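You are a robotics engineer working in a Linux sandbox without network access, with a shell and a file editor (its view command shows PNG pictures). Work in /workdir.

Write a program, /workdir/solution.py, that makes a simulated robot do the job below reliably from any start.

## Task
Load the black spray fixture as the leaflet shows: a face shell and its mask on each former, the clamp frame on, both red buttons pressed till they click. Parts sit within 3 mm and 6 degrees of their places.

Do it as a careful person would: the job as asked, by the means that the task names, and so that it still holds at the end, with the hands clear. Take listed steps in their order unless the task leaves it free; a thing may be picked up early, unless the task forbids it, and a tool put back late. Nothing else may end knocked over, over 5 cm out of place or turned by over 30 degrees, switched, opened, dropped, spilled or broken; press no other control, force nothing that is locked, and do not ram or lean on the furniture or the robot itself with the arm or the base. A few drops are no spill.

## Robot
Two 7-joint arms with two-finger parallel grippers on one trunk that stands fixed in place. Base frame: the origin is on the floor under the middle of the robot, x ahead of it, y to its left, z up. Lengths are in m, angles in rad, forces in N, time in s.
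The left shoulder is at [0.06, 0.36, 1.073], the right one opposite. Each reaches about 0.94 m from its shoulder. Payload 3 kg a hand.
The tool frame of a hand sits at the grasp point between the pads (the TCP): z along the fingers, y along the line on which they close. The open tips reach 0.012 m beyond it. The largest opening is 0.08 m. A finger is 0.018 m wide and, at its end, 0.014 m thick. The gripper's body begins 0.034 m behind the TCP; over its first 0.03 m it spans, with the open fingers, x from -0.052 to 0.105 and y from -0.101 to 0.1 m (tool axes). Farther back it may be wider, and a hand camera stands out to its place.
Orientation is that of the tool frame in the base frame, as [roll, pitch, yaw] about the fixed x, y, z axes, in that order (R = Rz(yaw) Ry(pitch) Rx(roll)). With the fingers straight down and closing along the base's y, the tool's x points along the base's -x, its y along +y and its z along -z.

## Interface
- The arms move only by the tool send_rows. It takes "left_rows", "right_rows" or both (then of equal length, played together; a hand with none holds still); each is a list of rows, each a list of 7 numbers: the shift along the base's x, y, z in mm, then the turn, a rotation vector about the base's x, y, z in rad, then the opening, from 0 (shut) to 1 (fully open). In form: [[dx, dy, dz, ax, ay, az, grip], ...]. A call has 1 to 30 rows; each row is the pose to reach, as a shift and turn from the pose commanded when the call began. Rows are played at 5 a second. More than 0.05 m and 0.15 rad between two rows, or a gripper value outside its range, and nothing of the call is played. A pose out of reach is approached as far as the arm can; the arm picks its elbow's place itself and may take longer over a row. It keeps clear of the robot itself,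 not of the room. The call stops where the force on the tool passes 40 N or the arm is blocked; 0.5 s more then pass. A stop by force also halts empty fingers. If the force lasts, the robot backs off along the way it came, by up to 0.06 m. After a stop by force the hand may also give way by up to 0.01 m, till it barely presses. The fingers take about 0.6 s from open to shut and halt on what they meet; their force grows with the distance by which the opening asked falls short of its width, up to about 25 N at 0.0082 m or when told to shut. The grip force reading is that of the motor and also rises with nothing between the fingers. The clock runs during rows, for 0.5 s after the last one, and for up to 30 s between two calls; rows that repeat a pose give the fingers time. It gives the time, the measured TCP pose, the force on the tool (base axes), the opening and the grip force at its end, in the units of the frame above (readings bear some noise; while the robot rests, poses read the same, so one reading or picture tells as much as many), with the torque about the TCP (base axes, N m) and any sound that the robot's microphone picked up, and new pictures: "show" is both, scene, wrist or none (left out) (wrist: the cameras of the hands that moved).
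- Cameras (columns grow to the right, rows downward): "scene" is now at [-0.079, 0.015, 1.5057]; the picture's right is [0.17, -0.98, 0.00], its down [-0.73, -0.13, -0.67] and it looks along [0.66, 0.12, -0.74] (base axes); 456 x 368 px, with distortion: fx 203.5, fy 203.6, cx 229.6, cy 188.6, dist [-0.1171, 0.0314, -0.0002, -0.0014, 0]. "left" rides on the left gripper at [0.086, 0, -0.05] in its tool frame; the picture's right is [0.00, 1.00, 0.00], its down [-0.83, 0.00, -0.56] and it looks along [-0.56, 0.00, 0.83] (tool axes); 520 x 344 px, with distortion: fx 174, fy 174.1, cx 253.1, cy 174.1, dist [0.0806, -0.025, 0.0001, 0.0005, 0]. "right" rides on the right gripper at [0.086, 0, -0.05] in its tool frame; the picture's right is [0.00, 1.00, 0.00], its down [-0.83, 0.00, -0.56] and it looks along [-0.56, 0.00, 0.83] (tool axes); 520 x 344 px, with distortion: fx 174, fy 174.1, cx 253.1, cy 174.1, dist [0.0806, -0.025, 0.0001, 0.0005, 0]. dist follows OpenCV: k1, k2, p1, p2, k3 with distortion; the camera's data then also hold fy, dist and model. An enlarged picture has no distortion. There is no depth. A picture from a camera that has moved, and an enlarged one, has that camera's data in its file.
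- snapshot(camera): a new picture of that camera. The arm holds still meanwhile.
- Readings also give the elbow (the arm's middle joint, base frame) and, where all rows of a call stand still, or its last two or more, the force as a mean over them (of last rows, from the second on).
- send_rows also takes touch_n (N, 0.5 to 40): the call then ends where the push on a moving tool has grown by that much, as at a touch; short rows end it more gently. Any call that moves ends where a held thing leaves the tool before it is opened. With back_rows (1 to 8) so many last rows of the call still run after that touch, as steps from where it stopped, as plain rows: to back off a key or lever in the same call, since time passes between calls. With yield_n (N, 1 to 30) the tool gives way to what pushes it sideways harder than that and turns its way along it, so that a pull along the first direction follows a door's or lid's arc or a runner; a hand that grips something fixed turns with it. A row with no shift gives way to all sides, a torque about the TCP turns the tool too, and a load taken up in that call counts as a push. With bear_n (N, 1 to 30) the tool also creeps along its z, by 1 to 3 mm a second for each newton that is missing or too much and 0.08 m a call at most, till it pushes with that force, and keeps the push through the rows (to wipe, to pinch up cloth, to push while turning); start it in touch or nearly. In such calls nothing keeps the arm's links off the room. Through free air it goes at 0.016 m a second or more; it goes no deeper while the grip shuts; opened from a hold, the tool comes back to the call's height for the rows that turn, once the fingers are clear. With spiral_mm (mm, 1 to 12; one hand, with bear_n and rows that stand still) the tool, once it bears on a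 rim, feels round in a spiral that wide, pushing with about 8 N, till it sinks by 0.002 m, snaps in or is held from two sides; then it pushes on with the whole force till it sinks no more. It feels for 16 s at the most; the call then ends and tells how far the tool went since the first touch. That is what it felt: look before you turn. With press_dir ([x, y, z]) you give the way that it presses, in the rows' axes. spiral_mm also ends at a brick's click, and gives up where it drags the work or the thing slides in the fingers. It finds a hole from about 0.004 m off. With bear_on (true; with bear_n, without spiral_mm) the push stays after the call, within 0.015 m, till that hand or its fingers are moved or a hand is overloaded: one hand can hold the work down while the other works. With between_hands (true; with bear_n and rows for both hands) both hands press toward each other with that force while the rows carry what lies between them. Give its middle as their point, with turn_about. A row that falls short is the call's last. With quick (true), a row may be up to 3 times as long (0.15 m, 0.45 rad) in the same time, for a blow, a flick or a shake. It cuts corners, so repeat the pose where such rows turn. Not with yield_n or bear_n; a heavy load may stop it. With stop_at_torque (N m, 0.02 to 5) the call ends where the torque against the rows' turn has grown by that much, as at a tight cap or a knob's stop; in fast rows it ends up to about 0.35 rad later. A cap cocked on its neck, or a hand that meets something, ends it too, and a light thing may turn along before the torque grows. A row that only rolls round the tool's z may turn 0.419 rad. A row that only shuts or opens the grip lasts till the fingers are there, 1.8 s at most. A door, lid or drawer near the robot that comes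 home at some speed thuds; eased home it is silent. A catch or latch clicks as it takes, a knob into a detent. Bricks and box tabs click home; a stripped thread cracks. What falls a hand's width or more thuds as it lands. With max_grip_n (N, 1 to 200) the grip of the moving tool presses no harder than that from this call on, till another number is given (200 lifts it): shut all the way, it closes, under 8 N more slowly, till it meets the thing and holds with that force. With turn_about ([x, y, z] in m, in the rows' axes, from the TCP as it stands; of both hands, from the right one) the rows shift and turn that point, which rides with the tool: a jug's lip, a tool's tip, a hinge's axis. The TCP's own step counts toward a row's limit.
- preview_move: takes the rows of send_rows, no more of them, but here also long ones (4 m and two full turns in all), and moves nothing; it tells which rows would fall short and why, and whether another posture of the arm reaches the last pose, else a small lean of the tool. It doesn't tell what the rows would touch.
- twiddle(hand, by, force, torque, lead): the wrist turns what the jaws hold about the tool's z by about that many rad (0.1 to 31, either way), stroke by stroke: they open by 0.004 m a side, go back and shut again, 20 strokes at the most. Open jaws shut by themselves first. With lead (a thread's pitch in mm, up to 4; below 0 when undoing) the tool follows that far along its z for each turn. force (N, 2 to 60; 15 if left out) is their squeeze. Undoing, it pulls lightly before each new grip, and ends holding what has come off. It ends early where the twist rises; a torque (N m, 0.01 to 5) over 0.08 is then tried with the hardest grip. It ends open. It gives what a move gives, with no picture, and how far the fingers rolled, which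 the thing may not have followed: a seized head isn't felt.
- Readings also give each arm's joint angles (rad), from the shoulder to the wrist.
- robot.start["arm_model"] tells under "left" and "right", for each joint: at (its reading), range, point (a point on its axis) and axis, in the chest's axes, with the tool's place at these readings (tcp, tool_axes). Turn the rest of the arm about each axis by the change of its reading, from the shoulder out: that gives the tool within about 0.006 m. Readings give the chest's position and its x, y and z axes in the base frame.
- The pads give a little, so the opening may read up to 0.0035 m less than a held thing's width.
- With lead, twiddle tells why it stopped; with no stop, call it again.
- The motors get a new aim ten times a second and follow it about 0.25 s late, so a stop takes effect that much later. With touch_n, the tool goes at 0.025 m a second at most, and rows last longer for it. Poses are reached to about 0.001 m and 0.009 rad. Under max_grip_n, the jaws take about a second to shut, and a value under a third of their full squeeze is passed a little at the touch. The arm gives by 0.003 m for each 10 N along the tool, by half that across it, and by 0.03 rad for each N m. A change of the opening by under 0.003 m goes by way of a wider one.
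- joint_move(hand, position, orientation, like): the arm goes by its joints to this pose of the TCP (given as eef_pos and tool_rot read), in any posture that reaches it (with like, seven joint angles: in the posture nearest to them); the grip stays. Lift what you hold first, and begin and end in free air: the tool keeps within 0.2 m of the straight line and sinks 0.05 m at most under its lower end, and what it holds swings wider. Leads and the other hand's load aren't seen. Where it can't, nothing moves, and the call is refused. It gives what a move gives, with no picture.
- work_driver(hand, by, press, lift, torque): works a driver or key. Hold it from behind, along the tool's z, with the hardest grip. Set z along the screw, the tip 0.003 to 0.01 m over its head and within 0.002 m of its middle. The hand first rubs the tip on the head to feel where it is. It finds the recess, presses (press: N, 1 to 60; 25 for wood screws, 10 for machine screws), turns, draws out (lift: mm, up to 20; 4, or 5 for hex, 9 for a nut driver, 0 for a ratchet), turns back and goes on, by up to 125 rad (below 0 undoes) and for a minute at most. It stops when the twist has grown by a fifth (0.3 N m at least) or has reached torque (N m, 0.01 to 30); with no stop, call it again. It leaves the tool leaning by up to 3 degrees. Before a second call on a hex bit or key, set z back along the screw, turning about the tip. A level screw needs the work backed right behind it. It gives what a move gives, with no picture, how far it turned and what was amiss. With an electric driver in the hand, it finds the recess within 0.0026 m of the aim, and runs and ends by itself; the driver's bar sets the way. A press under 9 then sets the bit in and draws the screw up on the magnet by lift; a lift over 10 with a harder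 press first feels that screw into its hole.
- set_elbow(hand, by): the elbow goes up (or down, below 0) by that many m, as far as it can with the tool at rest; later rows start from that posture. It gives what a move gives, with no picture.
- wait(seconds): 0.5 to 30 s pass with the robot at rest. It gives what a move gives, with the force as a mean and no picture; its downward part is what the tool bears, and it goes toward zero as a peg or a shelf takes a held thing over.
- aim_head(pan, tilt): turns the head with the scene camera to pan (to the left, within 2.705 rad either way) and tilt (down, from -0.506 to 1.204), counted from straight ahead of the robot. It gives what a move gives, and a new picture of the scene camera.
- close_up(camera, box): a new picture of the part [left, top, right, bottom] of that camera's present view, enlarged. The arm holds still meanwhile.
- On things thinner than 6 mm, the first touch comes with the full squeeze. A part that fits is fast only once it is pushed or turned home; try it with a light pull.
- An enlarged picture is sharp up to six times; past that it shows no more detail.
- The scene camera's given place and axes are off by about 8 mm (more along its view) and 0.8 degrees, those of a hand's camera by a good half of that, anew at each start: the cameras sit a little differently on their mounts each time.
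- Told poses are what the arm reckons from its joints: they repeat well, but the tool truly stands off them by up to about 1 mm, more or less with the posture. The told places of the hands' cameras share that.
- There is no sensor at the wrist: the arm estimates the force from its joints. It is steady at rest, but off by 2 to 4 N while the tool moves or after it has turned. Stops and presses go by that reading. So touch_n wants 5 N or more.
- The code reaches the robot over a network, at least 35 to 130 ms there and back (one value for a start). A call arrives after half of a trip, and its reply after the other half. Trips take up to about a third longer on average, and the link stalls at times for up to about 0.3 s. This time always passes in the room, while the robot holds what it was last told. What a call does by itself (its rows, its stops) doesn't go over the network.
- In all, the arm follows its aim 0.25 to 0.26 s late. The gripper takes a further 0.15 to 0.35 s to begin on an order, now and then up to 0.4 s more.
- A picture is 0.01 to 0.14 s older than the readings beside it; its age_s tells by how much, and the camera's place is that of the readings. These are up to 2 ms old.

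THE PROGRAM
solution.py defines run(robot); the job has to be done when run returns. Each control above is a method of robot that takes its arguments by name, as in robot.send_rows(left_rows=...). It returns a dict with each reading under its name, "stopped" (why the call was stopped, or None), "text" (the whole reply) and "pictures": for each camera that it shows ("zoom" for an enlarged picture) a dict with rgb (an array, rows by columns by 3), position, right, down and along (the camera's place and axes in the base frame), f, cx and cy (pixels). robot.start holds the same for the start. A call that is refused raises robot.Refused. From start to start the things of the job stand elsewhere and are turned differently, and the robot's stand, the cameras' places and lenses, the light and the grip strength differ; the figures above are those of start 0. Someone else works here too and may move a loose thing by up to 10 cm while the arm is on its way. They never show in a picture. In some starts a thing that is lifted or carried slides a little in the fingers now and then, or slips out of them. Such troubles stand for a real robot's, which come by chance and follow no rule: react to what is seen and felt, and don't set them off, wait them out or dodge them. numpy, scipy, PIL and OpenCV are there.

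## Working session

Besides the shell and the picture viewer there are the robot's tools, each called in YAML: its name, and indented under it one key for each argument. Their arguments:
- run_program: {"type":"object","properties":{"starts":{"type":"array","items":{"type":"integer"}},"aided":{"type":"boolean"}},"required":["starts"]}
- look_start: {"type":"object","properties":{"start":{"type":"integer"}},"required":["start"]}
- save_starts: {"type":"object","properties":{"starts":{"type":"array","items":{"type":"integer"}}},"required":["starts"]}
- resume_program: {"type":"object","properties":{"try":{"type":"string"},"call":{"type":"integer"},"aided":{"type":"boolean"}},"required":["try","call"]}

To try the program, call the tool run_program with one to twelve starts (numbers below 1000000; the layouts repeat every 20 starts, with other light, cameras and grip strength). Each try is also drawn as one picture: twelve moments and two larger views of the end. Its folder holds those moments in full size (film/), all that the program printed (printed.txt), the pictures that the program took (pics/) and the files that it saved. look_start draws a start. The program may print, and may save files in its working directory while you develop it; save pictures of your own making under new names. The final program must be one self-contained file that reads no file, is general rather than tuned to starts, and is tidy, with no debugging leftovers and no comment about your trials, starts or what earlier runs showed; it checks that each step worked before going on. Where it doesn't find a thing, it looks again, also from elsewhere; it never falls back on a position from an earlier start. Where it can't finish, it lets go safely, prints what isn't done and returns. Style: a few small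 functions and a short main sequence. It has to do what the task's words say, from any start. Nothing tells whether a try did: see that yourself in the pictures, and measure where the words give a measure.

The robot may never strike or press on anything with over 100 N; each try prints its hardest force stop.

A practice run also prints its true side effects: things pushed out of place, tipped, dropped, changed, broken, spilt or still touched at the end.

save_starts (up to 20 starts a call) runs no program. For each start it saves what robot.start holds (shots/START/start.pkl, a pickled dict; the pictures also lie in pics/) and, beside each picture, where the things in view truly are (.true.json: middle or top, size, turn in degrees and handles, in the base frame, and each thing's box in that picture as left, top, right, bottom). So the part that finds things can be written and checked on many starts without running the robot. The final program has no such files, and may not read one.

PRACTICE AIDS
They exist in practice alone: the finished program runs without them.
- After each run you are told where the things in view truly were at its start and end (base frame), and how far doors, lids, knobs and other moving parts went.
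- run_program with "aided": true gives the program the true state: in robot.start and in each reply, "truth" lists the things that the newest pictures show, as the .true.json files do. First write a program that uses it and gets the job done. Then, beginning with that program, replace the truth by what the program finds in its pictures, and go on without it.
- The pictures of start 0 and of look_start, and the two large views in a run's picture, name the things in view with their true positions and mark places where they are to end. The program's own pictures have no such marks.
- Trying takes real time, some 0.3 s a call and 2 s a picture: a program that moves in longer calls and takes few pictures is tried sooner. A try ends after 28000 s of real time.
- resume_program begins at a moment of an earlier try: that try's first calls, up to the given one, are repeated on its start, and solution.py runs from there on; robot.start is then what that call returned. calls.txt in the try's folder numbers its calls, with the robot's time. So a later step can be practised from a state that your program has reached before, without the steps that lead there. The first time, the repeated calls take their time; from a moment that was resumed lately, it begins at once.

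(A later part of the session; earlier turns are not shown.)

run_program:
  starts: [200,201,202,203,204,209,214,215,216,217,218,219]

```text
start 200: the program ran to its end; ended at 591 s after 406 calls; force stops 0; side effects: none; picture: runs/031_start200/film.png
truly, at the start (base frame, m): white face shell middle [0.49, -0.153, 0.762], turned -82.0 degrees; brass eye mask middle [0.687, 0.347, 0.765], turned -100.0 degrees; white face shell middle [0.486, -0.221, 0.762], turned -109.0 degrees; brass eye mask middle [0.822, 0.443, 0.765], turned -94.0 degrees; white face shell middle [0.572, -0.158, 0.762], turned -102.0 degrees; steel mouth mask middle [0.69, 0.497, 0.763], turned 110.0 degrees; white face shell middle [0.592, -0.225, 0.762], turned 1.0 degrees; steel mouth mask middle [0.819, 0.359, 0.765], turned -90.0 degrees; blue clamp frame middle [0.711, 0.114, 0.769], turned -105.0 degrees; red clamp button middle [0.759, -0.191, 0.761], turned 125.0 degrees; red clamp button middle [0.721, -0.098, 0.761], turned -111.0 degrees; steel paint mask with 9 windows middle [0.4, 0.2, 0.76], turned -104.0 degrees; wooden rest middle [0.711, 0.114, 0.756], turned -105.0 degrees; tray of face shells middle [0.53, -0.19, 0.757], turned -94.0 degrees; steel paint mask with 15 windows middle [0.41, 0.45, 0.761], turned -84.0 degrees; masking leaflet middle [0.944, 0.053, 0.883], turned -86.0 degrees
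truly, at the end (base frame, m): white face shell middle [0.589, 0.134, 0.77], turned -90.0 degrees; brass eye mask middle [0.59, 0.202, 0.777], turned -90.0 degrees; white face shell middle [0.589, 0.202, 0.77], turned -91.0 degrees; brass eye mask middle [0.59, 0.134, 0.777], turned -90.0 degrees; white face shell middle [0.589, -0.002, 0.77], turned -90.0 degrees; steel mouth mask middle [0.59, -0.002, 0.777], turned -90.0 degrees; white face shell middle [0.589, 0.066, 0.77], turned -90.0 degrees; steel mouth mask middle [0.59, 0.066, 0.777], turned -90.0 degrees; blue clamp frame middle [0.59, 0.1, 0.788], turned 90.0 degrees; red clamp button middle [0.59, -0.052, 0.808], turned 126.0 degrees; red clamp button middle [0.59, 0.252, 0.808], turned -112.0 degrees; red stop button of the right fume booth middle [0.508, 0.598, 0.985], slid to -0.0 (shut 0.0, open 0.004); green start button of the right fume booth middle [0.508, 0.604, 0.898], slid to -0.0 (shut 0.0, open 0.004); fan speed knob of the right fume booth middle [0.505, 0.598, 0.82], turned to 0.0 degrees (shut 0.0, open 120.0); steel paint mask with 15 windows middle [0.41, 0.45, 0.761], turned -84.0 degrees; small red tray middle [0.368, 0.71, 0.764], turned -86.0 degrees
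truly, parts that move: red stop button of the right fume booth slides from 0 (shut) to 4 (open) mm: -0 at the start, -0 to -0 on the way, -0 at the end; green start button of the right fume booth slides from 0 (shut) to 4 (open) mm: -0 at the start, -0 to -0 on the way, -0 at the end; fan speed knob of the right fume booth turns from 0 (shut) to 120 (open) degrees: 0 at the start, 0 to 0 on the way, 0 at the end
The fixture is loaded.

start 201: the program ran to its end; ended at 587 s after 390 calls; force stops 0; side effects: none; picture: runs/031_start201/film.png
truly, at the start (base frame, m): white face shell middle [0.508, -0.145, 0.762], turned -80.0 degrees; brass eye mask middle [0.61, 0.399, 0.765], turned -90.0 degrees; white face shell middle [0.505, -0.212, 0.762], turned -107.0 degrees; brass eye mask middle [0.732, 0.477, 0.765], turned -95.0 degrees; white face shell middle [0.59, -0.147, 0.762], turned -100.0 degrees; steel mouth mask middle [0.614, 0.483, 0.765], turned -96.0 degrees; white face shell middle [0.587, -0.216, 0.762], turned -72.0 degrees; steel mouth mask middle [0.728, 0.393, 0.765], turned -91.0 degrees; blue clamp frame middle [0.723, 0.095, 0.769], turned -97.0 degrees; red clamp button middle [0.759, -0.238, 0.761], turned 69.0 degrees; red clamp button middle [0.696, -0.117, 0.761], turned 49.0 degrees; wooden rest middle [0.723, 0.095, 0.756], turned -97.0 degrees; tray of face shells middle [0.549, -0.18, 0.757], turned -92.0 degrees; steel paint mask with 9 windows middle [0.4, 0.2, 0.76], turned -104.0 degrees; masking leaflet middle [0.91, -0.013, 0.883], turned -89.0 degrees; tray of face masks middle [0.671, 0.438, 0.757], turned -93.0 degrees
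truly, at the end (base frame, m): white face shell middle [0.59, 0.066, 0.77], turned -90.0 degrees; brass eye mask middle [0.59, 0.202, 0.777], turned -90.0 degrees; white face shell middle [0.589, 0.201, 0.77], turned -90.0 degrees; brass eye mask middle [0.59, 0.134, 0.777], turned -90.0 degrees; white face shell middle [0.589, -0.002, 0.77], turned -90.0 degrees; steel mouth mask middle [0.59, -0.002, 0.777], turned -90.0 degrees; white face shell middle [0.589, 0.134, 0.77], turned -90.0 degrees; steel mouth mask middle [0.59, 0.066, 0.777], turned -90.0 degrees; blue clamp frame middle [0.59, 0.099, 0.788], turned 90.0 degrees; red clamp button middle [0.59, -0.052, 0.806], turned 67.0 degrees; red clamp button middle [0.59, 0.252, 0.806], turned 46.0 degrees; red stop button of the right fume booth middle [0.508, 0.598, 0.985], slid to -0.0 (shut 0.0, open 0.004); green start button of the right fume booth middle [0.508, 0.604, 0.898], slid to -0.0 (shut 0.0, open 0.004); steel paint mask with 15 windows middle [0.41, 0.45, 0.761], turned -84.0 degrees; fan speed knob of the right fume booth middle [0.505, 0.598, 0.82], turned to 0.0 degrees (shut 0.0, open 120.0); small red tray middle [0.368, 0.71, 0.764], turned -86.0 degrees
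truly, parts that move: red stop button of the right fume booth slides from 0 (shut) to 4 (open) mm: -0 at the start, -0 to -0 on the way, -0 at the end; green start button of the right fume booth slides from 0 (shut) to 4 (open) mm: -0 at the start, -0 to -0 on the way, -0 at the end; fan speed knob of the right fume booth turns from 0 (shut) to 120 (open) degrees: 0 at the start, 0 to 0 on the way, 0 at the end
The fixture is loaded.

start 202: the program ran to its end; ended at 653 s after 408 calls; force stops 0; side effects: none; picture: runs/031_start202/film.png
truly, at the start (base frame, m): white face shell middle [0.45, -0.156, 0.762], turned 39.0 degrees; brass eye mask middle [0.508, 0.35, 0.762], turned -159.0 degrees; white face shell middle [0.477, -0.228, 0.762], turned -95.0 degrees; brass eye mask middle [0.688, 0.475, 0.765], turned -87.0 degrees; white face shell middle [0.546, -0.147, 0.762], turned -88.0 degrees; steel mouth mask middle [0.57, 0.465, 0.765], turned -88.0 degrees; white face shell middle [0.558, -0.215, 0.762], turned -60.0 degrees; steel mouth mask middle [0.695, 0.391, 0.765], turned -83.0 degrees; blue clamp frame middle [0.679, 0.132, 0.769], turned -82.0 degrees; red clamp button middle [0.737, -0.068, 0.761], turned -44.0 degrees; red clamp button middle [0.759, -0.195, 0.761], turned 167.0 degrees; tray of face shells middle [0.512, -0.188, 0.757], turned -80.0 degrees; steel paint mask with 9 windows middle [0.35, 0.2, 0.76], turned -104.0 degrees; wooden rest middle [0.679, 0.132, 0.756], turned -82.0 degrees
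truly, at the end (base frame, m): white face shell middle [0.539, -0.002, 0.77], turned -90.0 degrees; brass eye mask middle [0.54, 0.134, 0.777], turned -90.0 degrees; white face shell middle [0.539, 0.066, 0.77], turned -90.0 degrees; brass eye mask middle [0.54, 0.202, 0.777], turned -90.0 degrees; white face shell middle [0.539, 0.134, 0.77], turned -89.0 degrees; steel mouth mask middle [0.54, -0.002, 0.777], turned -90.0 degrees; white face shell middle [0.539, 0.202, 0.77], turned -90.0 degrees; steel mouth mask middle [0.54, 0.066, 0.777], turned -90.0 degrees; blue clamp frame middle [0.54, 0.1, 0.788], turned -90.0 degrees; red clamp button middle [0.54, -0.052, 0.806], turned -44.0 degrees; red clamp button middle [0.54, 0.252, 0.808], turned 173.0 degrees; red stop button of the right fume booth middle [0.458, 0.598, 0.985], slid to -0.0 (shut 0.0, open 0.004); green start button of the right fume booth middle [0.458, 0.604, 0.898], slid to -0.0 (shut 0.0, open 0.004); fan speed knob of the right fume booth middle [0.455, 0.598, 0.82], turned to 0.0 degrees (shut 0.0, open 120.0); steel paint mask with 15 windows middle [0.36, 0.45, 0.761], turned -84.0 degrees; small red tray middle [0.318, 0.71, 0.764], turned -86.0 degrees
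truly, parts that move: red stop button of the right fume booth slides from 0 (shut) to 4 (open) mm: -0 at the start, -0 to -0 on the way, -0 at the end; green start button of the right fume booth slides from 0 (shut) to 4 (open) mm: -0 at the start, -0 to -0 on the way, -0 at the end; fan speed knob of the right fume booth turns from 0 (shut) to 120 (open) degrees: 0 at the start, 0 to 0 on the way, 0 at the end
Trouble: the left arm was stopped (stopped in row 7 (left hand): the held thing left the tool; the commanded pose is now the measured one)
The fixture is loaded.

start 203: the program crashed; ended at 516 s after 264 calls; force stops 0; side effects: none; picture: runs/031_start203/film.png
truly, at the start (base frame, m): white face shell middle [0.501, -0.147, 0.762], turned -15.0 degrees; brass eye mask middle [0.64, 0.377, 0.765], turned -74.0 degrees; white face shell middle [0.523, -0.219, 0.762], turned -108.0 degrees; brass eye mask middle [0.737, 0.484, 0.765], turned -79.0 degrees; white face shell middle [0.609, -0.156, 0.762], turned -101.0 degrees; steel mouth mask middle [0.622, 0.459, 0.765], turned -80.0 degrees; white face shell middle [0.605, -0.225, 0.762], turned -73.0 degrees; steel mouth mask middle [0.755, 0.402, 0.765], turned -75.0 degrees; blue clamp frame middle [0.727, 0.08, 0.769], turned -94.0 degrees; red clamp button middle [0.703, -0.226, 0.761], turned -143.0 degrees; red clamp button middle [0.754, -0.236, 0.761], turned 46.0 degrees; steel paint mask with 9 windows middle [0.4, 0.2, 0.76], turned -104.0 degrees; tray of face shells middle [0.567, -0.188, 0.757], turned -93.0 degrees; wooden rest middle [0.727, 0.08, 0.756], turned -94.0 degrees
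truly, at the end (base frame, m): white face shell middle [0.589, -0.002, 0.77], turned -90.0 degrees; brass eye mask middle [0.59, 0.202, 0.777], turned -90.0 degrees; white face shell middle [0.589, 0.134, 0.77], turned -91.0 degrees; brass eye mask middle [0.693, 0.376, 0.774], turned -81.0 degrees; white face shell middle [0.589, 0.066, 0.77], turned -90.0 degrees; steel mouth mask middle [0.622, 0.459, 0.765], turned -80.0 degrees; white face shell middle [0.589, 0.202, 0.77], turned -90.0 degrees; steel mouth mask middle [0.755, 0.402, 0.765], turned -75.0 degrees; blue clamp frame middle [0.727, 0.08, 0.769], turned -94.0 degrees; red clamp button middle [0.703, -0.226, 0.761], turned -143.0 degrees; red clamp button middle [0.754, -0.236, 0.761], turned 46.0 degrees; steel paint mask with 9 windows middle [0.4, 0.2, 0.76], turned -104.0 degrees; steel paint mask with 15 windows middle [0.41, 0.45, 0.761], turned -84.0 degrees; wooden rest middle [0.727, 0.08, 0.756], turned -94.0 degrees; tray of face masks middle [0.688, 0.43, 0.757], turned -77.0 degrees; fan speed knob of the right fume booth middle [0.505, 0.598, 0.82], turned to 0.0 degrees (shut 0.0, open 120.0)
truly, parts that move: red stop button of the right fume booth slides from 0 (shut) to 4 (open) mm: -0 at the start, -0 to -0 on the way, -0 at the end; green start button of the right fume booth slides from 0 (shut) to 4 (open) mm: -0 at the start, -0 to -0 on the way, -0 at the end; fan speed knob of the right fume booth turns from 0 (shut) to 120 (open) degrees: 0 at the start, 0 to 0 on the way, 0 at the end
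Trouble: the left arm was stopped (stopped in row 17 (left hand): the held thing left the tool; the commanded pose is now the measured one)
Traceback (most recent call last):
  File "solution.py", line 1285, in run
    work(bench)
    ~~~~^^^^^^^
  File "solution.py", line 1265, in work
    review(bench)
    ~~~~~~^^^^^^^
  File "solution.py", line 937, in review
    hunt(bench, kind, tiles)
    ~~~~^^^^^^^^^^^^^^^^^^^^
  File "solution.py", line 1383, in hunt
    say('HUNT',kind.name,'hand' if tiles[0][1].blockers else 'head'); return _hunt(b,kind,tiles)
                                                                             ~~~~~^^^^^^^^^^^^^^
  File "solution.py", line 918, in hunt
    T = identify(bench, kind, views, [slide(views, kind.shape, T, view.pose[:3, 3]) for T, view in here[:14]])
  File "solution.py", line 1378, in identify
    t=time.time(); T=_identify(b,kind,views,guesses); R=guesses[0] if T is None else T
                     ~~~~~~~~~^^^^^^^^^^^^^^^^^^^^^^
  File "solution.py", line 901, in identify
    fits += [(merit(T), T) for T in fitted if is_new(bench, kind, T)]
              ~~~~~^^^
  File "solution.py", line 894, in merit
    return (likeness(views, kind, T, bench.things()) * (1 + 0.15 * norm(kind.colour)) - 0.2 * (not can_rest(bench, kind, T))
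            ~~~~~~~~^^^^^^^^^^^^^^^^^^^^^^^^^^^^^^^^
  File "solution.py", line 773, in likeness
    scores = [match(view, kind.shape, T, others) * has_colour(view, kind, T, others) for view in views]
                                                   ~~~~~~~~~~^^^^^^^^^^^^^^^^^^^^^^^
  File "solution.py", line 769, in has_colour
    return norm(view.colour(kind.shape, T, others) - kind.colour) < 0.45
                ~~~~~~~~~~~~~~~~~~~~~~~~~~~~~~~~~~~^~~~~~~~~~~~~
TypeError: unsupported operand type(s) for -: 'float' and 'tuple'

start 204: the program ran to its end; ended at 537 s after 374 calls; force stops 0; side effects: none; picture: runs/031_start204/film.png
truly, at the start (base frame, m): white face shell middle [0.509, -0.161, 0.762], turned -78.0 degrees; brass eye mask middle [0.613, 0.398, 0.765], turned -87.0 degrees; white face shell middle [0.509, -0.229, 0.762], turned -105.0 degrees; brass eye mask middle [0.732, 0.481, 0.765], turned -92.0 degrees; white face shell middle [0.591, -0.161, 0.762], turned -98.0 degrees; steel mouth mask middle [0.597, 0.515, 0.765], turned -86.0 degrees; white face shell middle [0.591, -0.229, 0.762], turned -70.0 degrees; steel mouth mask middle [0.747, 0.393, 0.765], turned -88.0 degrees; blue clamp frame middle [0.697, 0.125, 0.769], turned -91.0 degrees; red clamp button middle [0.696, -0.231, 0.761], turned 137.0 degrees; red clamp button middle [0.692, -0.077, 0.761], turned -128.0 degrees; wooden rest middle [0.697, 0.125, 0.756], turned -91.0 degrees; steel paint mask with 9 windows middle [0.4, 0.2, 0.76], turned -104.0 degrees; tray of face masks middle [0.673, 0.439, 0.757], turned -90.0 degrees; tray of face shells middle [0.551, -0.195, 0.757], turned -90.0 degrees; steel paint mask with 15 windows middle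 [0.41, 0.45, 0.761], turned -84.0 degrees
truly, at the end (base frame, m): white face shell middle [0.589, 0.134, 0.77], turned -90.0 degrees; brass eye mask middle [0.59, 0.202, 0.777], turned -90.0 degrees; white face shell middle [0.589, 0.066, 0.77], turned -90.0 degrees; brass eye mask middle [0.59, 0.134, 0.777], turned -90.0 degrees; white face shell middle [0.589, -0.002, 0.77], turned -91.0 degrees; steel mouth mask middle [0.59, -0.002, 0.777], turned -90.0 degrees; white face shell middle [0.589, 0.202, 0.77], turned -90.0 degrees; steel mouth mask middle [0.59, 0.066, 0.777], turned -90.0 degrees; blue clamp frame middle [0.59, 0.1, 0.788], turned -90.0 degrees; red clamp button middle [0.59, -0.052, 0.808], turned 135.0 degrees; red clamp button middle [0.59, 0.252, 0.808], turned -129.0 degrees; red stop button of the right fume booth middle [0.508, 0.598, 0.985], slid to -0.0 (shut 0.0, open 0.004); green start button of the right fume booth middle [0.508, 0.604, 0.898], slid to -0.0 (shut 0.0, open 0.004); steel paint mask with 15 windows middle [0.41, 0.45, 0.761], turned -84.0 degrees; fan speed knob of the right fume booth middle [0.505, 0.598, 0.82], turned to 0.0 degrees (shut 0.0, open 120.0); small red tray middle [0.368, 0.71, 0.764], turned -86.0 degrees
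truly, parts that move: red stop button of the right fume booth slides from 0 (shut) to 4 (open) mm: -0 at the start, -0 to -0 on the way, -0 at the end; green start button of the right fume booth slides from 0 (shut) to 4 (open) mm: -0 at the start, -0 to -0 on the way, -0 at the end; fan speed knob of the right fume booth turns from 0 (shut) to 120 (open) degrees: 0 at the start, 0 to 0 on the way, 0 at the end
The fixture is loaded.

start 209: the program ran to its end; ended at 524 s after 377 calls; force stops 0; side effects: none; picture: runs/031_start209/film.png
truly, at the start (base frame, m): white face shell middle [0.481, -0.157, 0.762], turned 0.0 degrees; brass eye mask middle [0.575, 0.4, 0.765], turned -93.0 degrees; white face shell middle [0.471, -0.226, 0.762], turned -102.0 degrees; brass eye mask middle [0.702, 0.471, 0.765], turned -98.0 degrees; white face shell middle [0.549, -0.154, 0.762], turned -95.0 degrees; steel mouth mask middle [0.584, 0.484, 0.765], turned -99.0 degrees; white face shell middle [0.553, -0.222, 0.762], turned -67.0 degrees; steel mouth mask middle [0.693, 0.388, 0.765], turned -94.0 degrees; blue clamp frame middle [0.665, 0.144, 0.769], turned -100.0 degrees; red clamp button middle [0.644, -0.128, 0.761], turned 11.0 degrees; red clamp button middle [0.367, -0.233, 0.761], turned 47.0 degrees; steel paint mask with 9 windows middle [0.35, 0.2, 0.76], turned -104.0 degrees; tray of face shells middle [0.511, -0.19, 0.757], turned -87.0 degrees; wooden rest middle [0.665, 0.144, 0.756], turned -100.0 degrees
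truly, at the end (base frame, m): white face shell middle [0.54, 0.202, 0.77], turned -90.0 degrees; brass eye mask middle [0.54, 0.202, 0.777], turned -90.0 degrees; white face shell middle [0.539, 0.066, 0.77], turned -90.0 degrees; brass eye mask middle [0.54, 0.134, 0.777], turned -90.0 degrees; white face shell middle [0.539, -0.002, 0.77], turned -89.0 degrees; steel mouth mask middle [0.54, -0.002, 0.777], turned -90.0 degrees; white face shell middle [0.539, 0.134, 0.77], turned -90.0 degrees; steel mouth mask middle [0.54, 0.066, 0.777], turned -90.0 degrees; blue clamp frame middle [0.54, 0.1, 0.788], turned 90.0 degrees; red clamp button middle [0.54, -0.052, 0.806], turned 12.0 degrees; red clamp button middle [0.54, 0.252, 0.808], turned 47.0 degrees; red stop button of the right fume booth middle [0.458, 0.598, 0.985], slid to -0.0 (shut 0.0, open 0.004); green start button of the right fume booth middle [0.458, 0.604, 0.898], slid to -0.0 (shut 0.0, open 0.004); fan speed knob of the right fume booth middle [0.455, 0.598, 0.82], turned to 0.0 degrees (shut 0.0, open 120.0); steel paint mask with 15 windows middle [0.36, 0.45, 0.761], turned -84.0 degrees; small red tray middle [0.318, 0.71, 0.764], turned -86.0 degrees
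truly, parts that move: red stop button of the right fume booth slides from 0 (shut) to 4 (open) mm: -0 at the start, -0 to -0 on the way, -0 at the end; green start button of the right fume booth slides from 0 (shut) to 4 (open) mm: -0 at the start, -0 to -0 on the way, -0 at the end; fan speed knob of the right fume booth turns from 0 (shut) to 120 (open) degrees: 0 at the start, 0 to 0 on the way, 0 at the end
The fixture is loaded.

start 214: the program ran to its end; ended at 591 s after 405 calls; force stops 0; side effects: none; picture: runs/031_start214/film.png
truly, at the start (base frame, m): white face shell middle [0.36, -0.15, 0.762], turned -124.0 degrees; brass eye mask middle [0.494, 0.4, 0.765], turned -86.0 degrees; white face shell middle [0.376, -0.231, 0.762], turned -97.0 degrees; brass eye mask middle [0.61, 0.487, 0.765], turned -91.0 degrees; white face shell middle [0.448, -0.152, 0.762], turned -90.0 degrees; steel mouth mask middle [0.492, 0.484, 0.765], turned -92.0 degrees; white face shell middle [0.486, -0.228, 0.762], turned -172.0 degrees; steel mouth mask middle [0.613, 0.387, 0.765], turned 82.0 degrees; blue clamp frame middle [0.623, 0.147, 0.769], turned -98.0 degrees; red clamp button middle [0.649, -0.159, 0.761], turned 160.0 degrees; red clamp button middle [0.556, -0.172, 0.761], turned 89.0 degrees; wooden rest middle [0.623, 0.147, 0.756], turned -98.0 degrees; masking leaflet middle [0.847, 0.055, 0.883], turned -81.0 degrees; tray of face masks middle [0.552, 0.444, 0.757], turned -89.0 degrees; steel paint mask with 9 windows middle [0.3, 0.2, 0.76], turned -104.0 degrees; tray of face shells middle [0.413, -0.191, 0.757], turned -82.0 degrees
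truly, at the end (base frame, m): white face shell middle [0.489, 0.202, 0.77], turned -90.0 degrees; brass eye mask middle [0.49, 0.202, 0.777], turned -90.0 degrees; white face shell middle [0.49, 0.134, 0.77], turned -90.0 degrees; brass eye mask middle [0.49, 0.134, 0.777], turned -90.0 degrees; white face shell middle [0.489, -0.002, 0.77], turned -91.0 degrees; steel mouth mask middle [0.49, -0.002, 0.777], turned -90.0 degrees; white face shell middle [0.489, 0.066, 0.77], turned -91.0 degrees; steel mouth mask middle [0.49, 0.066, 0.777], turned -90.0 degrees; blue clamp frame middle [0.49, 0.099, 0.788], turned 90.0 degrees; red clamp button middle [0.49, -0.052, 0.806], turned 160.0 degrees; red clamp button middle [0.49, 0.252, 0.806], turned 83.0 degrees; red stop button of the right fume booth middle [0.408, 0.598, 0.985], slid to -0.0 (shut 0.0, open 0.004); green start button of the right fume booth middle [0.408, 0.604, 0.898], slid to -0.0 (shut 0.0, open 0.004); fan speed knob of the right fume booth middle [0.405, 0.598, 0.82], turned to 0.0 degrees (shut 0.0, open 120.0); steel paint mask with 15 windows middle [0.31, 0.45, 0.761], turned -84.0 degrees; tray of face masks middle [0.552, 0.444, 0.757], turned -89.0 degrees
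truly, parts that move: red stop button of the right fume booth slides from 0 (shut) to 4 (open) mm: -0 at the start, -0 to -0 on the way, -0 at the end; green start button of the right fume booth slides from 0 (shut) to 4 (open) mm: -0 at the start, -0 to -0 on the way, -0 at the end; fan speed knob of the right fume booth turns from 0 (shut) to 120 (open) degrees: 0 at the start, 0 to 0 on the way, 0 at the end
Trouble: a face shell is not where it was
The fixture is loaded.

start 215: the program ran to its end; ended at 577 s after 391 calls; force stops 0; side effects: none; picture: runs/031_start215/film.png
truly, at the start (base frame, m): white face shell middle [0.516, -0.156, 0.762], turned -71.0 degrees; brass eye mask middle [0.608, 0.349, 0.765], turned -87.0 degrees; white face shell middle [0.524, -0.223, 0.762], turned -98.0 degrees; brass eye mask middle [0.726, 0.433, 0.765], turned -92.0 degrees; white face shell middle [0.597, -0.146, 0.762], turned -91.0 degrees; steel mouth mask middle [0.608, 0.433, 0.765], turned -93.0 degrees; white face shell middle [0.605, -0.214, 0.762], turned -63.0 degrees; steel mouth mask middle [0.726, 0.349, 0.765], turned -88.0 degrees; blue clamp frame middle [0.72, 0.109, 0.769], turned -99.0 degrees; red clamp button middle [0.752, -0.116, 0.761], turned 112.0 degrees; red clamp button middle [0.757, -0.181, 0.761], turned -124.0 degrees; wooden rest middle [0.72, 0.109, 0.756], turned -99.0 degrees; tray of face shells middle [0.561, -0.185, 0.757], turned -83.0 degrees; tray of face masks middle [0.667, 0.391, 0.757], turned -90.0 degrees; steel paint mask with 9 windows middle [0.4, 0.2, 0.76], turned -104.0 degrees; masking leaflet middle [0.938, 0.015, 0.883], turned -84.0 degrees
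truly, at the end (base frame, m): white face shell middle [0.589, 0.066, 0.77], turned -90.0 degrees; brass eye mask middle [0.59, 0.202, 0.777], turned -90.0 degrees; white face shell middle [0.589, 0.202, 0.77], turned -90.0 degrees; brass eye mask middle [0.59, 0.134, 0.777], turned -90.0 degrees; white face shell middle [0.589, -0.002, 0.77], turned -90.0 degrees; steel mouth mask middle [0.59, 0.066, 0.777], turned -90.0 degrees; white face shell middle [0.589, 0.134, 0.77], turned -90.0 degrees; steel mouth mask middle [0.59, -0.002, 0.777], turned -90.0 degrees; blue clamp frame middle [0.59, 0.1, 0.788], turned 90.0 degrees; red clamp button middle [0.59, -0.052, 0.806], turned 109.0 degrees; red clamp button middle [0.59, 0.252, 0.806], turned -127.0 degrees; red stop button of the right fume booth middle [0.508, 0.598, 0.985], slid to -0.0 (shut 0.0, open 0.004); green start button of the right fume booth middle [0.508, 0.604, 0.898], slid to -0.0 (shut 0.0, open 0.004); steel paint mask with 15 windows middle [0.41, 0.45, 0.761], turned -84.0 degrees; fan speed knob of the right fume booth middle [0.505, 0.598, 0.82], turned to 0.0 degrees (shut 0.0, open 120.0); small red tray middle [0.368, 0.71, 0.764], turned -86.0 degrees
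truly, parts that move: red stop button of the right fume booth slides from 0 (shut) to 4 (open) mm: -0 at the start, -0 to -0 on the way, -0 at the end; green start button of the right fume booth slides from 0 (shut) to 4 (open) mm: -0 at the start, -0 to -0 on the way, -0 at the end; fan speed knob of the right fume booth turns from 0 (shut) to 120 (open) degrees: 0 at the start, 0 to 0 on the way, 0 at the end
The fixture is loaded.

start 216: the program crashed; ended at 228 s after 142 calls; force stops 0; side effects: none; picture: runs/031_start216/film.png
truly, at the start (base frame, m): white face shell middle [0.398, -0.155, 0.762], turned -72.0 degrees; brass eye mask middle [0.538, 0.369, 0.765], turned -87.0 degrees; white face shell middle [0.405, -0.223, 0.762], turned -99.0 degrees; brass eye mask middle [0.656, 0.454, 0.765], turned -92.0 degrees; white face shell middle [0.48, -0.146, 0.762], turned -92.0 degrees; steel mouth mask middle [0.538, 0.453, 0.765], turned -93.0 degrees; white face shell middle [0.487, -0.214, 0.762], turned -64.0 degrees; steel mouth mask middle [0.656, 0.37, 0.765], turned -88.0 degrees; blue clamp frame middle [0.627, 0.089, 0.769], turned -88.0 degrees; red clamp button middle [0.665, -0.148, 0.761], turned 15.0 degrees; red clamp button middle [0.612, -0.189, 0.761], turned -180.0 degrees; wooden rest middle [0.627, 0.089, 0.756], turned -88.0 degrees; masking leaflet middle [0.81, -0.055, 0.883], turned -91.0 degrees; tray of face shells middle [0.443, -0.185, 0.757], turned -84.0 degrees; tray of face masks middle [0.597, 0.412, 0.757], turned -90.0 degrees
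truly, at the end (base frame, m): white face shell middle [0.489, 0.066, 0.77], turned -90.0 degrees; brass eye mask middle [0.538, 0.369, 0.765], turned -87.0 degrees; white face shell middle [0.489, 0.202, 0.77], turned -90.0 degrees; brass eye mask middle [0.656, 0.454, 0.765], turned -92.0 degrees; white face shell middle [0.48, -0.146, 0.762], turned -92.0 degrees; steel mouth mask middle [0.538, 0.453, 0.765], turned -93.0 degrees; white face shell middle [0.489, 0.134, 0.77], turned -89.0 degrees; steel mouth mask middle [0.656, 0.37, 0.765], turned -88.0 degrees; blue clamp frame middle [0.627, 0.089, 0.769], turned -88.0 degrees; red clamp button middle [0.665, -0.148, 0.761], turned 15.0 degrees; red clamp button middle [0.612, -0.189, 0.761], turned -180.0 degrees; tray of face shells middle [0.443, -0.185, 0.757], turned -84.0 degrees; wooden rest middle [0.627, 0.089, 0.756], turned -88.0 degrees; masking leaflet middle [0.81, -0.055, 0.883], turned -91.0 degrees; steel paint mask with 9 windows middle [0.3, 0.2, 0.76], turned -104.0 degrees
truly, parts that move: red stop button of the right fume booth slides from 0 (shut) to 4 (open) mm: -0 at the start, -0 to -0 on the way, -0 at the end; green start button of the right fume booth slides from 0 (shut) to 4 (open) mm: -0 at the start, -0 to -0 on the way, -0 at the end; fan speed knob of the right fume booth turns from 0 (shut) to 120 (open) degrees: 0 at the start, 0 to 0 on the way, 0 at the end
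Trouble: the left arm was stopped (stopped in row 3 (left hand): the held thing left the tool; the commanded pose is now the measured one)
Traceback (most recent call last):
  File "solution.py", line 1285, in run
    work(bench)
    ~~~~^^^^^^^
  File "solution.py", line 1265, in work
    review(bench)
    ~~~~~~^^^^^^^
  File "solution.py", line 937, in review
    hunt(bench, kind, tiles)
    ~~~~^^^^^^^^^^^^^^^^^^^^
  File "solution.py", line 1383, in hunt
    say('HUNT',kind.name,'hand' if tiles[0][1].blockers else 'head'); return _hunt(b,kind,tiles)
                                                                             ~~~~~^^^^^^^^^^^^^^
  File "solution.py", line 918, in hunt
    T = identify(bench, kind, views, [slide(views, kind.shape, T, view.pose[:3, 3]) for T, view in here[:14]])
  File "solution.py", line 1378, in identify
    t=time.time(); T=_identify(b,kind,views,guesses); R=guesses[0] if T is None else T
                     ~~~~~~~~~^^^^^^^^^^^^^^^^^^^^^^
  File "solution.py", line 901, in identify
    fits += [(merit(T), T) for T in fitted if is_new(bench, kind, T)]
              ~~~~~^^^
  File "solution.py", line 894, in merit
    return (likeness(views, kind, T, bench.things()) * (1 + 0.15 * norm(kind.colour)) - 0.2 * (not can_rest(bench, kind, T))
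            ~~~~~~~~^^^^^^^^^^^^^^^^^^^^^^^^^^^^^^^^
  File "solution.py", line 773, in likeness
    scores = [match(view, kind.shape, T, others) * has_colour(view, kind, T, others) for view in views]
                                                   ~~~~~~~~~~^^^^^^^^^^^^^^^^^^^^^^^
  File "solution.py", line 769, in has_colour
    return norm(view.colour(kind.shape, T, others) - kind.colour) < 0.45
                ~~~~~~~~~~~~~~~~~~~~~~~~~~~~~~~~~~~^~~~~~~~~~~~~
TypeError: unsupported operand type(s) for -: 'float' and 'tuple'

start 217: the program ran to its end; ended at 551 s after 375 calls; force stops 0; side effects: none; picture: runs/031_start217/film.png
truly, at the start (base frame, m): white face shell middle [0.475, -0.165, 0.762], turned -1.0 degrees; brass eye mask middle [0.623, 0.358, 0.765], turned -82.0 degrees; white face shell middle [0.458, -0.232, 0.762], turned -105.0 degrees; brass eye mask middle [0.734, 0.452, 0.765], turned -87.0 degrees; white face shell middle [0.54, -0.163, 0.762], turned -98.0 degrees; steel mouth mask middle [0.616, 0.442, 0.765], turned -88.0 degrees; white face shell middle [0.54, -0.232, 0.762], turned -70.0 degrees; steel mouth mask middle [0.741, 0.368, 0.765], turned -83.0 degrees; blue clamp frame middle [0.744, 0.089, 0.769], turned -89.0 degrees; red clamp button middle [0.632, -0.204, 0.761], turned 64.0 degrees; red clamp button middle [0.628, -0.085, 0.761], turned -44.0 degrees; tray of face shells middle [0.5, -0.198, 0.757], turned -90.0 degrees; steel paint mask with 9 windows middle [0.4, 0.2, 0.76], turned -104.0 degrees; wooden rest middle [0.744, 0.089, 0.756], turned -89.0 degrees; tray of face masks middle [0.679, 0.405, 0.757], turned -85.0 degrees; red stop button of the right fume booth middle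 [0.508, 0.598, 0.985], slid to -0.0 (shut 0.0, open 0.004)
truly, at the end (base frame, m): white face shell middle [0.589, 0.202, 0.77], turned -90.0 degrees; brass eye mask middle [0.59, 0.202, 0.777], turned -90.0 degrees; white face shell middle [0.589, 0.066, 0.77], turned -91.0 degrees; brass eye mask middle [0.59, 0.134, 0.777], turned -90.0 degrees; white face shell middle [0.589, -0.002, 0.77], turned -90.0 degrees; steel mouth mask middle [0.59, 0.066, 0.777], turned -90.0 degrees; white face shell middle [0.589, 0.134, 0.77], turned -90.0 degrees; steel mouth mask middle [0.59, -0.002, 0.777], turned -90.0 degrees; blue clamp frame middle [0.59, 0.1, 0.788], turned -90.0 degrees; red clamp button middle [0.59, -0.052, 0.806], turned 63.0 degrees; red clamp button middle [0.59, 0.252, 0.806], turned 42.0 degrees; red stop button of the right fume booth middle [0.508, 0.598, 0.985], slid to -0.0 (shut 0.0, open 0.004); green start button of the right fume booth middle [0.508, 0.604, 0.898], slid to -0.0 (shut 0.0, open 0.004); steel paint mask with 15 windows middle [0.41, 0.45, 0.761], turned -84.0 degrees; fan speed knob of the right fume booth middle [0.505, 0.598, 0.82], turned to 0.0 degrees (shut 0.0, open 120.0); small red tray middle [0.368, 0.71, 0.764], turned -86.0 degrees
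truly, parts that move: red stop button of the right fume booth slides from 0 (shut) to 4 (open) mm: -0 at the start, -0 to -0 on the way, -0 at the end; green start button of the right fume booth slides from 0 (shut) to 4 (open) mm: -0 at the start, -0 to -0 on the way, -0 at the end; fan speed knob of the right fume booth turns from 0 (shut) to 120 (open) degrees: 0 at the start, 0 to 0 on the way, 0 at the end
The fixture is loaded.

start 218: the program ran to its end; ended at 560 s after 382 calls; force stops 0; side effects: none; picture: runs/031_start218/film.png
truly, at the start (base frame, m): white face shell middle [0.458, -0.146, 0.762], turned -78.0 degrees; brass eye mask middle [0.555, 0.404, 0.765], turned -90.0 degrees; white face shell middle [0.458, -0.214, 0.762], turned -105.0 degrees; brass eye mask middle [0.677, 0.482, 0.765], turned -95.0 degrees; white face shell middle [0.54, -0.146, 0.762], turned -98.0 degrees; steel mouth mask middle [0.56, 0.488, 0.765], turned -96.0 degrees; white face shell middle [0.54, -0.214, 0.762], turned -70.0 degrees; steel mouth mask middle [0.673, 0.398, 0.765], turned -91.0 degrees; blue clamp frame middle [0.674, 0.153, 0.769], turned -89.0 degrees; red clamp button middle [0.647, -0.26, 0.761], turned 131.0 degrees; red clamp button middle [0.715, -0.063, 0.761], turned 158.0 degrees; tray of face shells middle [0.5, -0.18, 0.757], turned -90.0 degrees; steel paint mask with 9 windows middle [0.35, 0.2, 0.76], turned -104.0 degrees; wooden rest middle [0.674, 0.153, 0.756], turned -89.0 degrees; masking leaflet middle [0.871, -0.003, 0.883], turned -85.0 degrees; tray of face masks middle [0.616, 0.443, 0.757], turned -93.0 degrees
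truly, at the end (base frame, m): white face shell middle [0.54, 0.066, 0.77], turned -90.0 degrees; brass eye mask middle [0.54, 0.202, 0.777], turned -90.0 degrees; white face shell middle [0.539, 0.202, 0.77], turned -90.0 degrees; brass eye mask middle [0.54, 0.134, 0.777], turned -90.0 degrees; white face shell middle [0.539, -0.002, 0.77], turned -90.0 degrees; steel mouth mask middle [0.54, -0.002, 0.777], turned -90.0 degrees; white face shell middle [0.539, 0.134, 0.77], turned -90.0 degrees; steel mouth mask middle [0.54, 0.066, 0.777], turned -90.0 degrees; blue clamp frame middle [0.54, 0.1, 0.788], turned -90.0 degrees; red clamp button middle [0.54, 0.252, 0.808], turned 127.0 degrees; red clamp button middle [0.54, -0.052, 0.806], turned 153.0 degrees; red stop button of the right fume booth middle [0.458, 0.598, 0.985], slid to -0.0 (shut 0.0, open 0.004); green start button of the right fume booth middle [0.458, 0.604, 0.898], slid to -0.0 (shut 0.0, open 0.004); fan speed knob of the right fume booth middle [0.455, 0.598, 0.82], turned to 0.0 degrees (shut 0.0, open 120.0); steel paint mask with 15 windows middle [0.36, 0.45, 0.761], turned -84.0 degrees; small red tray middle [0.318, 0.71, 0.764], turned -86.0 degrees
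truly, parts that move: red stop button of the right fume booth slides from 0 (shut) to 4 (open) mm: -0 at the start, -0 to -0 on the way, -0 at the end; green start button of the right fume booth slides from 0 (shut) to 4 (open) mm: -0 at the start, -0 to -0 on the way, -0 at the end; fan speed knob of the right fume booth turns from 0 (shut) to 120 (open) degrees: 0 at the start, 0 to 0 on the way, 0 at the end
The fixture is loaded.

start 219: the program ran to its end; ended at 520 s after 370 calls; force stops 0; side effects: none; picture: runs/031_start219/film.png
truly, at the start (base frame, m): white face shell middle [0.406, -0.143, 0.762], turned -78.0 degrees; brass eye mask middle [0.538, 0.385, 0.765], turned -100.0 degrees; white face shell middle [0.406, -0.21, 0.762], turned -105.0 degrees; brass eye mask middle [0.671, 0.441, 0.765], turned -105.0 degrees; white face shell middle [0.488, -0.143, 0.762], turned -98.0 degrees; steel mouth mask middle [0.556, 0.467, 0.765], turned -106.0 degrees; white face shell middle [0.488, -0.211, 0.762], turned -70.0 degrees; steel mouth mask middle [0.653, 0.359, 0.765], turned -101.0 degrees; blue clamp frame middle [0.62, 0.1, 0.769], turned -90.0 degrees; red clamp button middle [0.56, -0.036, 0.761], turned 17.0 degrees; red clamp button middle [0.584, -0.139, 0.761], turned 34.0 degrees; wooden rest middle [0.62, 0.1, 0.756], turned -90.0 degrees; masking leaflet middle [0.81, 0.059, 0.883], turned -94.0 degrees; tray of face masks middle [0.604, 0.413, 0.757], turned -103.0 degrees; steel paint mask with 9 windows middle [0.3, 0.2, 0.76], turned -104.0 degrees; tray of face shells middle [0.448, -0.177, 0.757], turned -90.0 degrees
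truly, at the end (base frame, m): brass eye mask middle [0.49, 0.202, 0.777], turned -90.0 degrees; white face shell middle [0.489, 0.134, 0.77], turned -90.0 degrees; brass eye mask middle [0.49, 0.134, 0.777], turned -90.0 degrees; white face shell middle [0.489, -0.002, 0.77], turned -90.0 degrees; steel mouth mask middle [0.49, -0.002, 0.777], turned -90.0 degrees; white face shell middle [0.489, 0.202, 0.77], turned -90.0 degrees; steel mouth mask middle [0.49, 0.066, 0.777], turned -90.0 degrees; blue clamp frame middle [0.49, 0.1, 0.788], turned -90.0 degrees; red clamp button middle [0.49, 0.252, 0.806], turned -165.0 degrees; red clamp button middle [0.49, -0.052, 0.806], turned 33.0 degrees; red stop button of the right fume booth middle [0.408, 0.598, 0.985], slid to -0.0 (shut 0.0, open 0.004); green start button of the right fume booth middle [0.408, 0.604, 0.898], slid to -0.0 (shut 0.0, open 0.004); fan speed knob of the right fume booth middle [0.405, 0.598, 0.82], turned to 0.0 degrees (shut 0.0, open 120.0); steel paint mask with 15 windows middle [0.31, 0.45, 0.761], turned -84.0 degrees; small red tray middle [0.268, 0.71, 0.764], turned -86.0 degrees
truly, parts that move: red stop button of the right fume booth slides from 0 (shut) to 4 (open) mm: -0 at the start, -0 to -0 on the way, -0 at the end; green start button of the right fume booth slides from 0 (shut) to 4 (open) mm: -0 at the start, -0 to -0 on the way, -0 at the end; fan speed knob of the right fume booth turns from 0 (shut) to 120 (open) degrees: 0 at the start, 0 to 0 on the way, 0 at the end
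The fixture is loaded.
```

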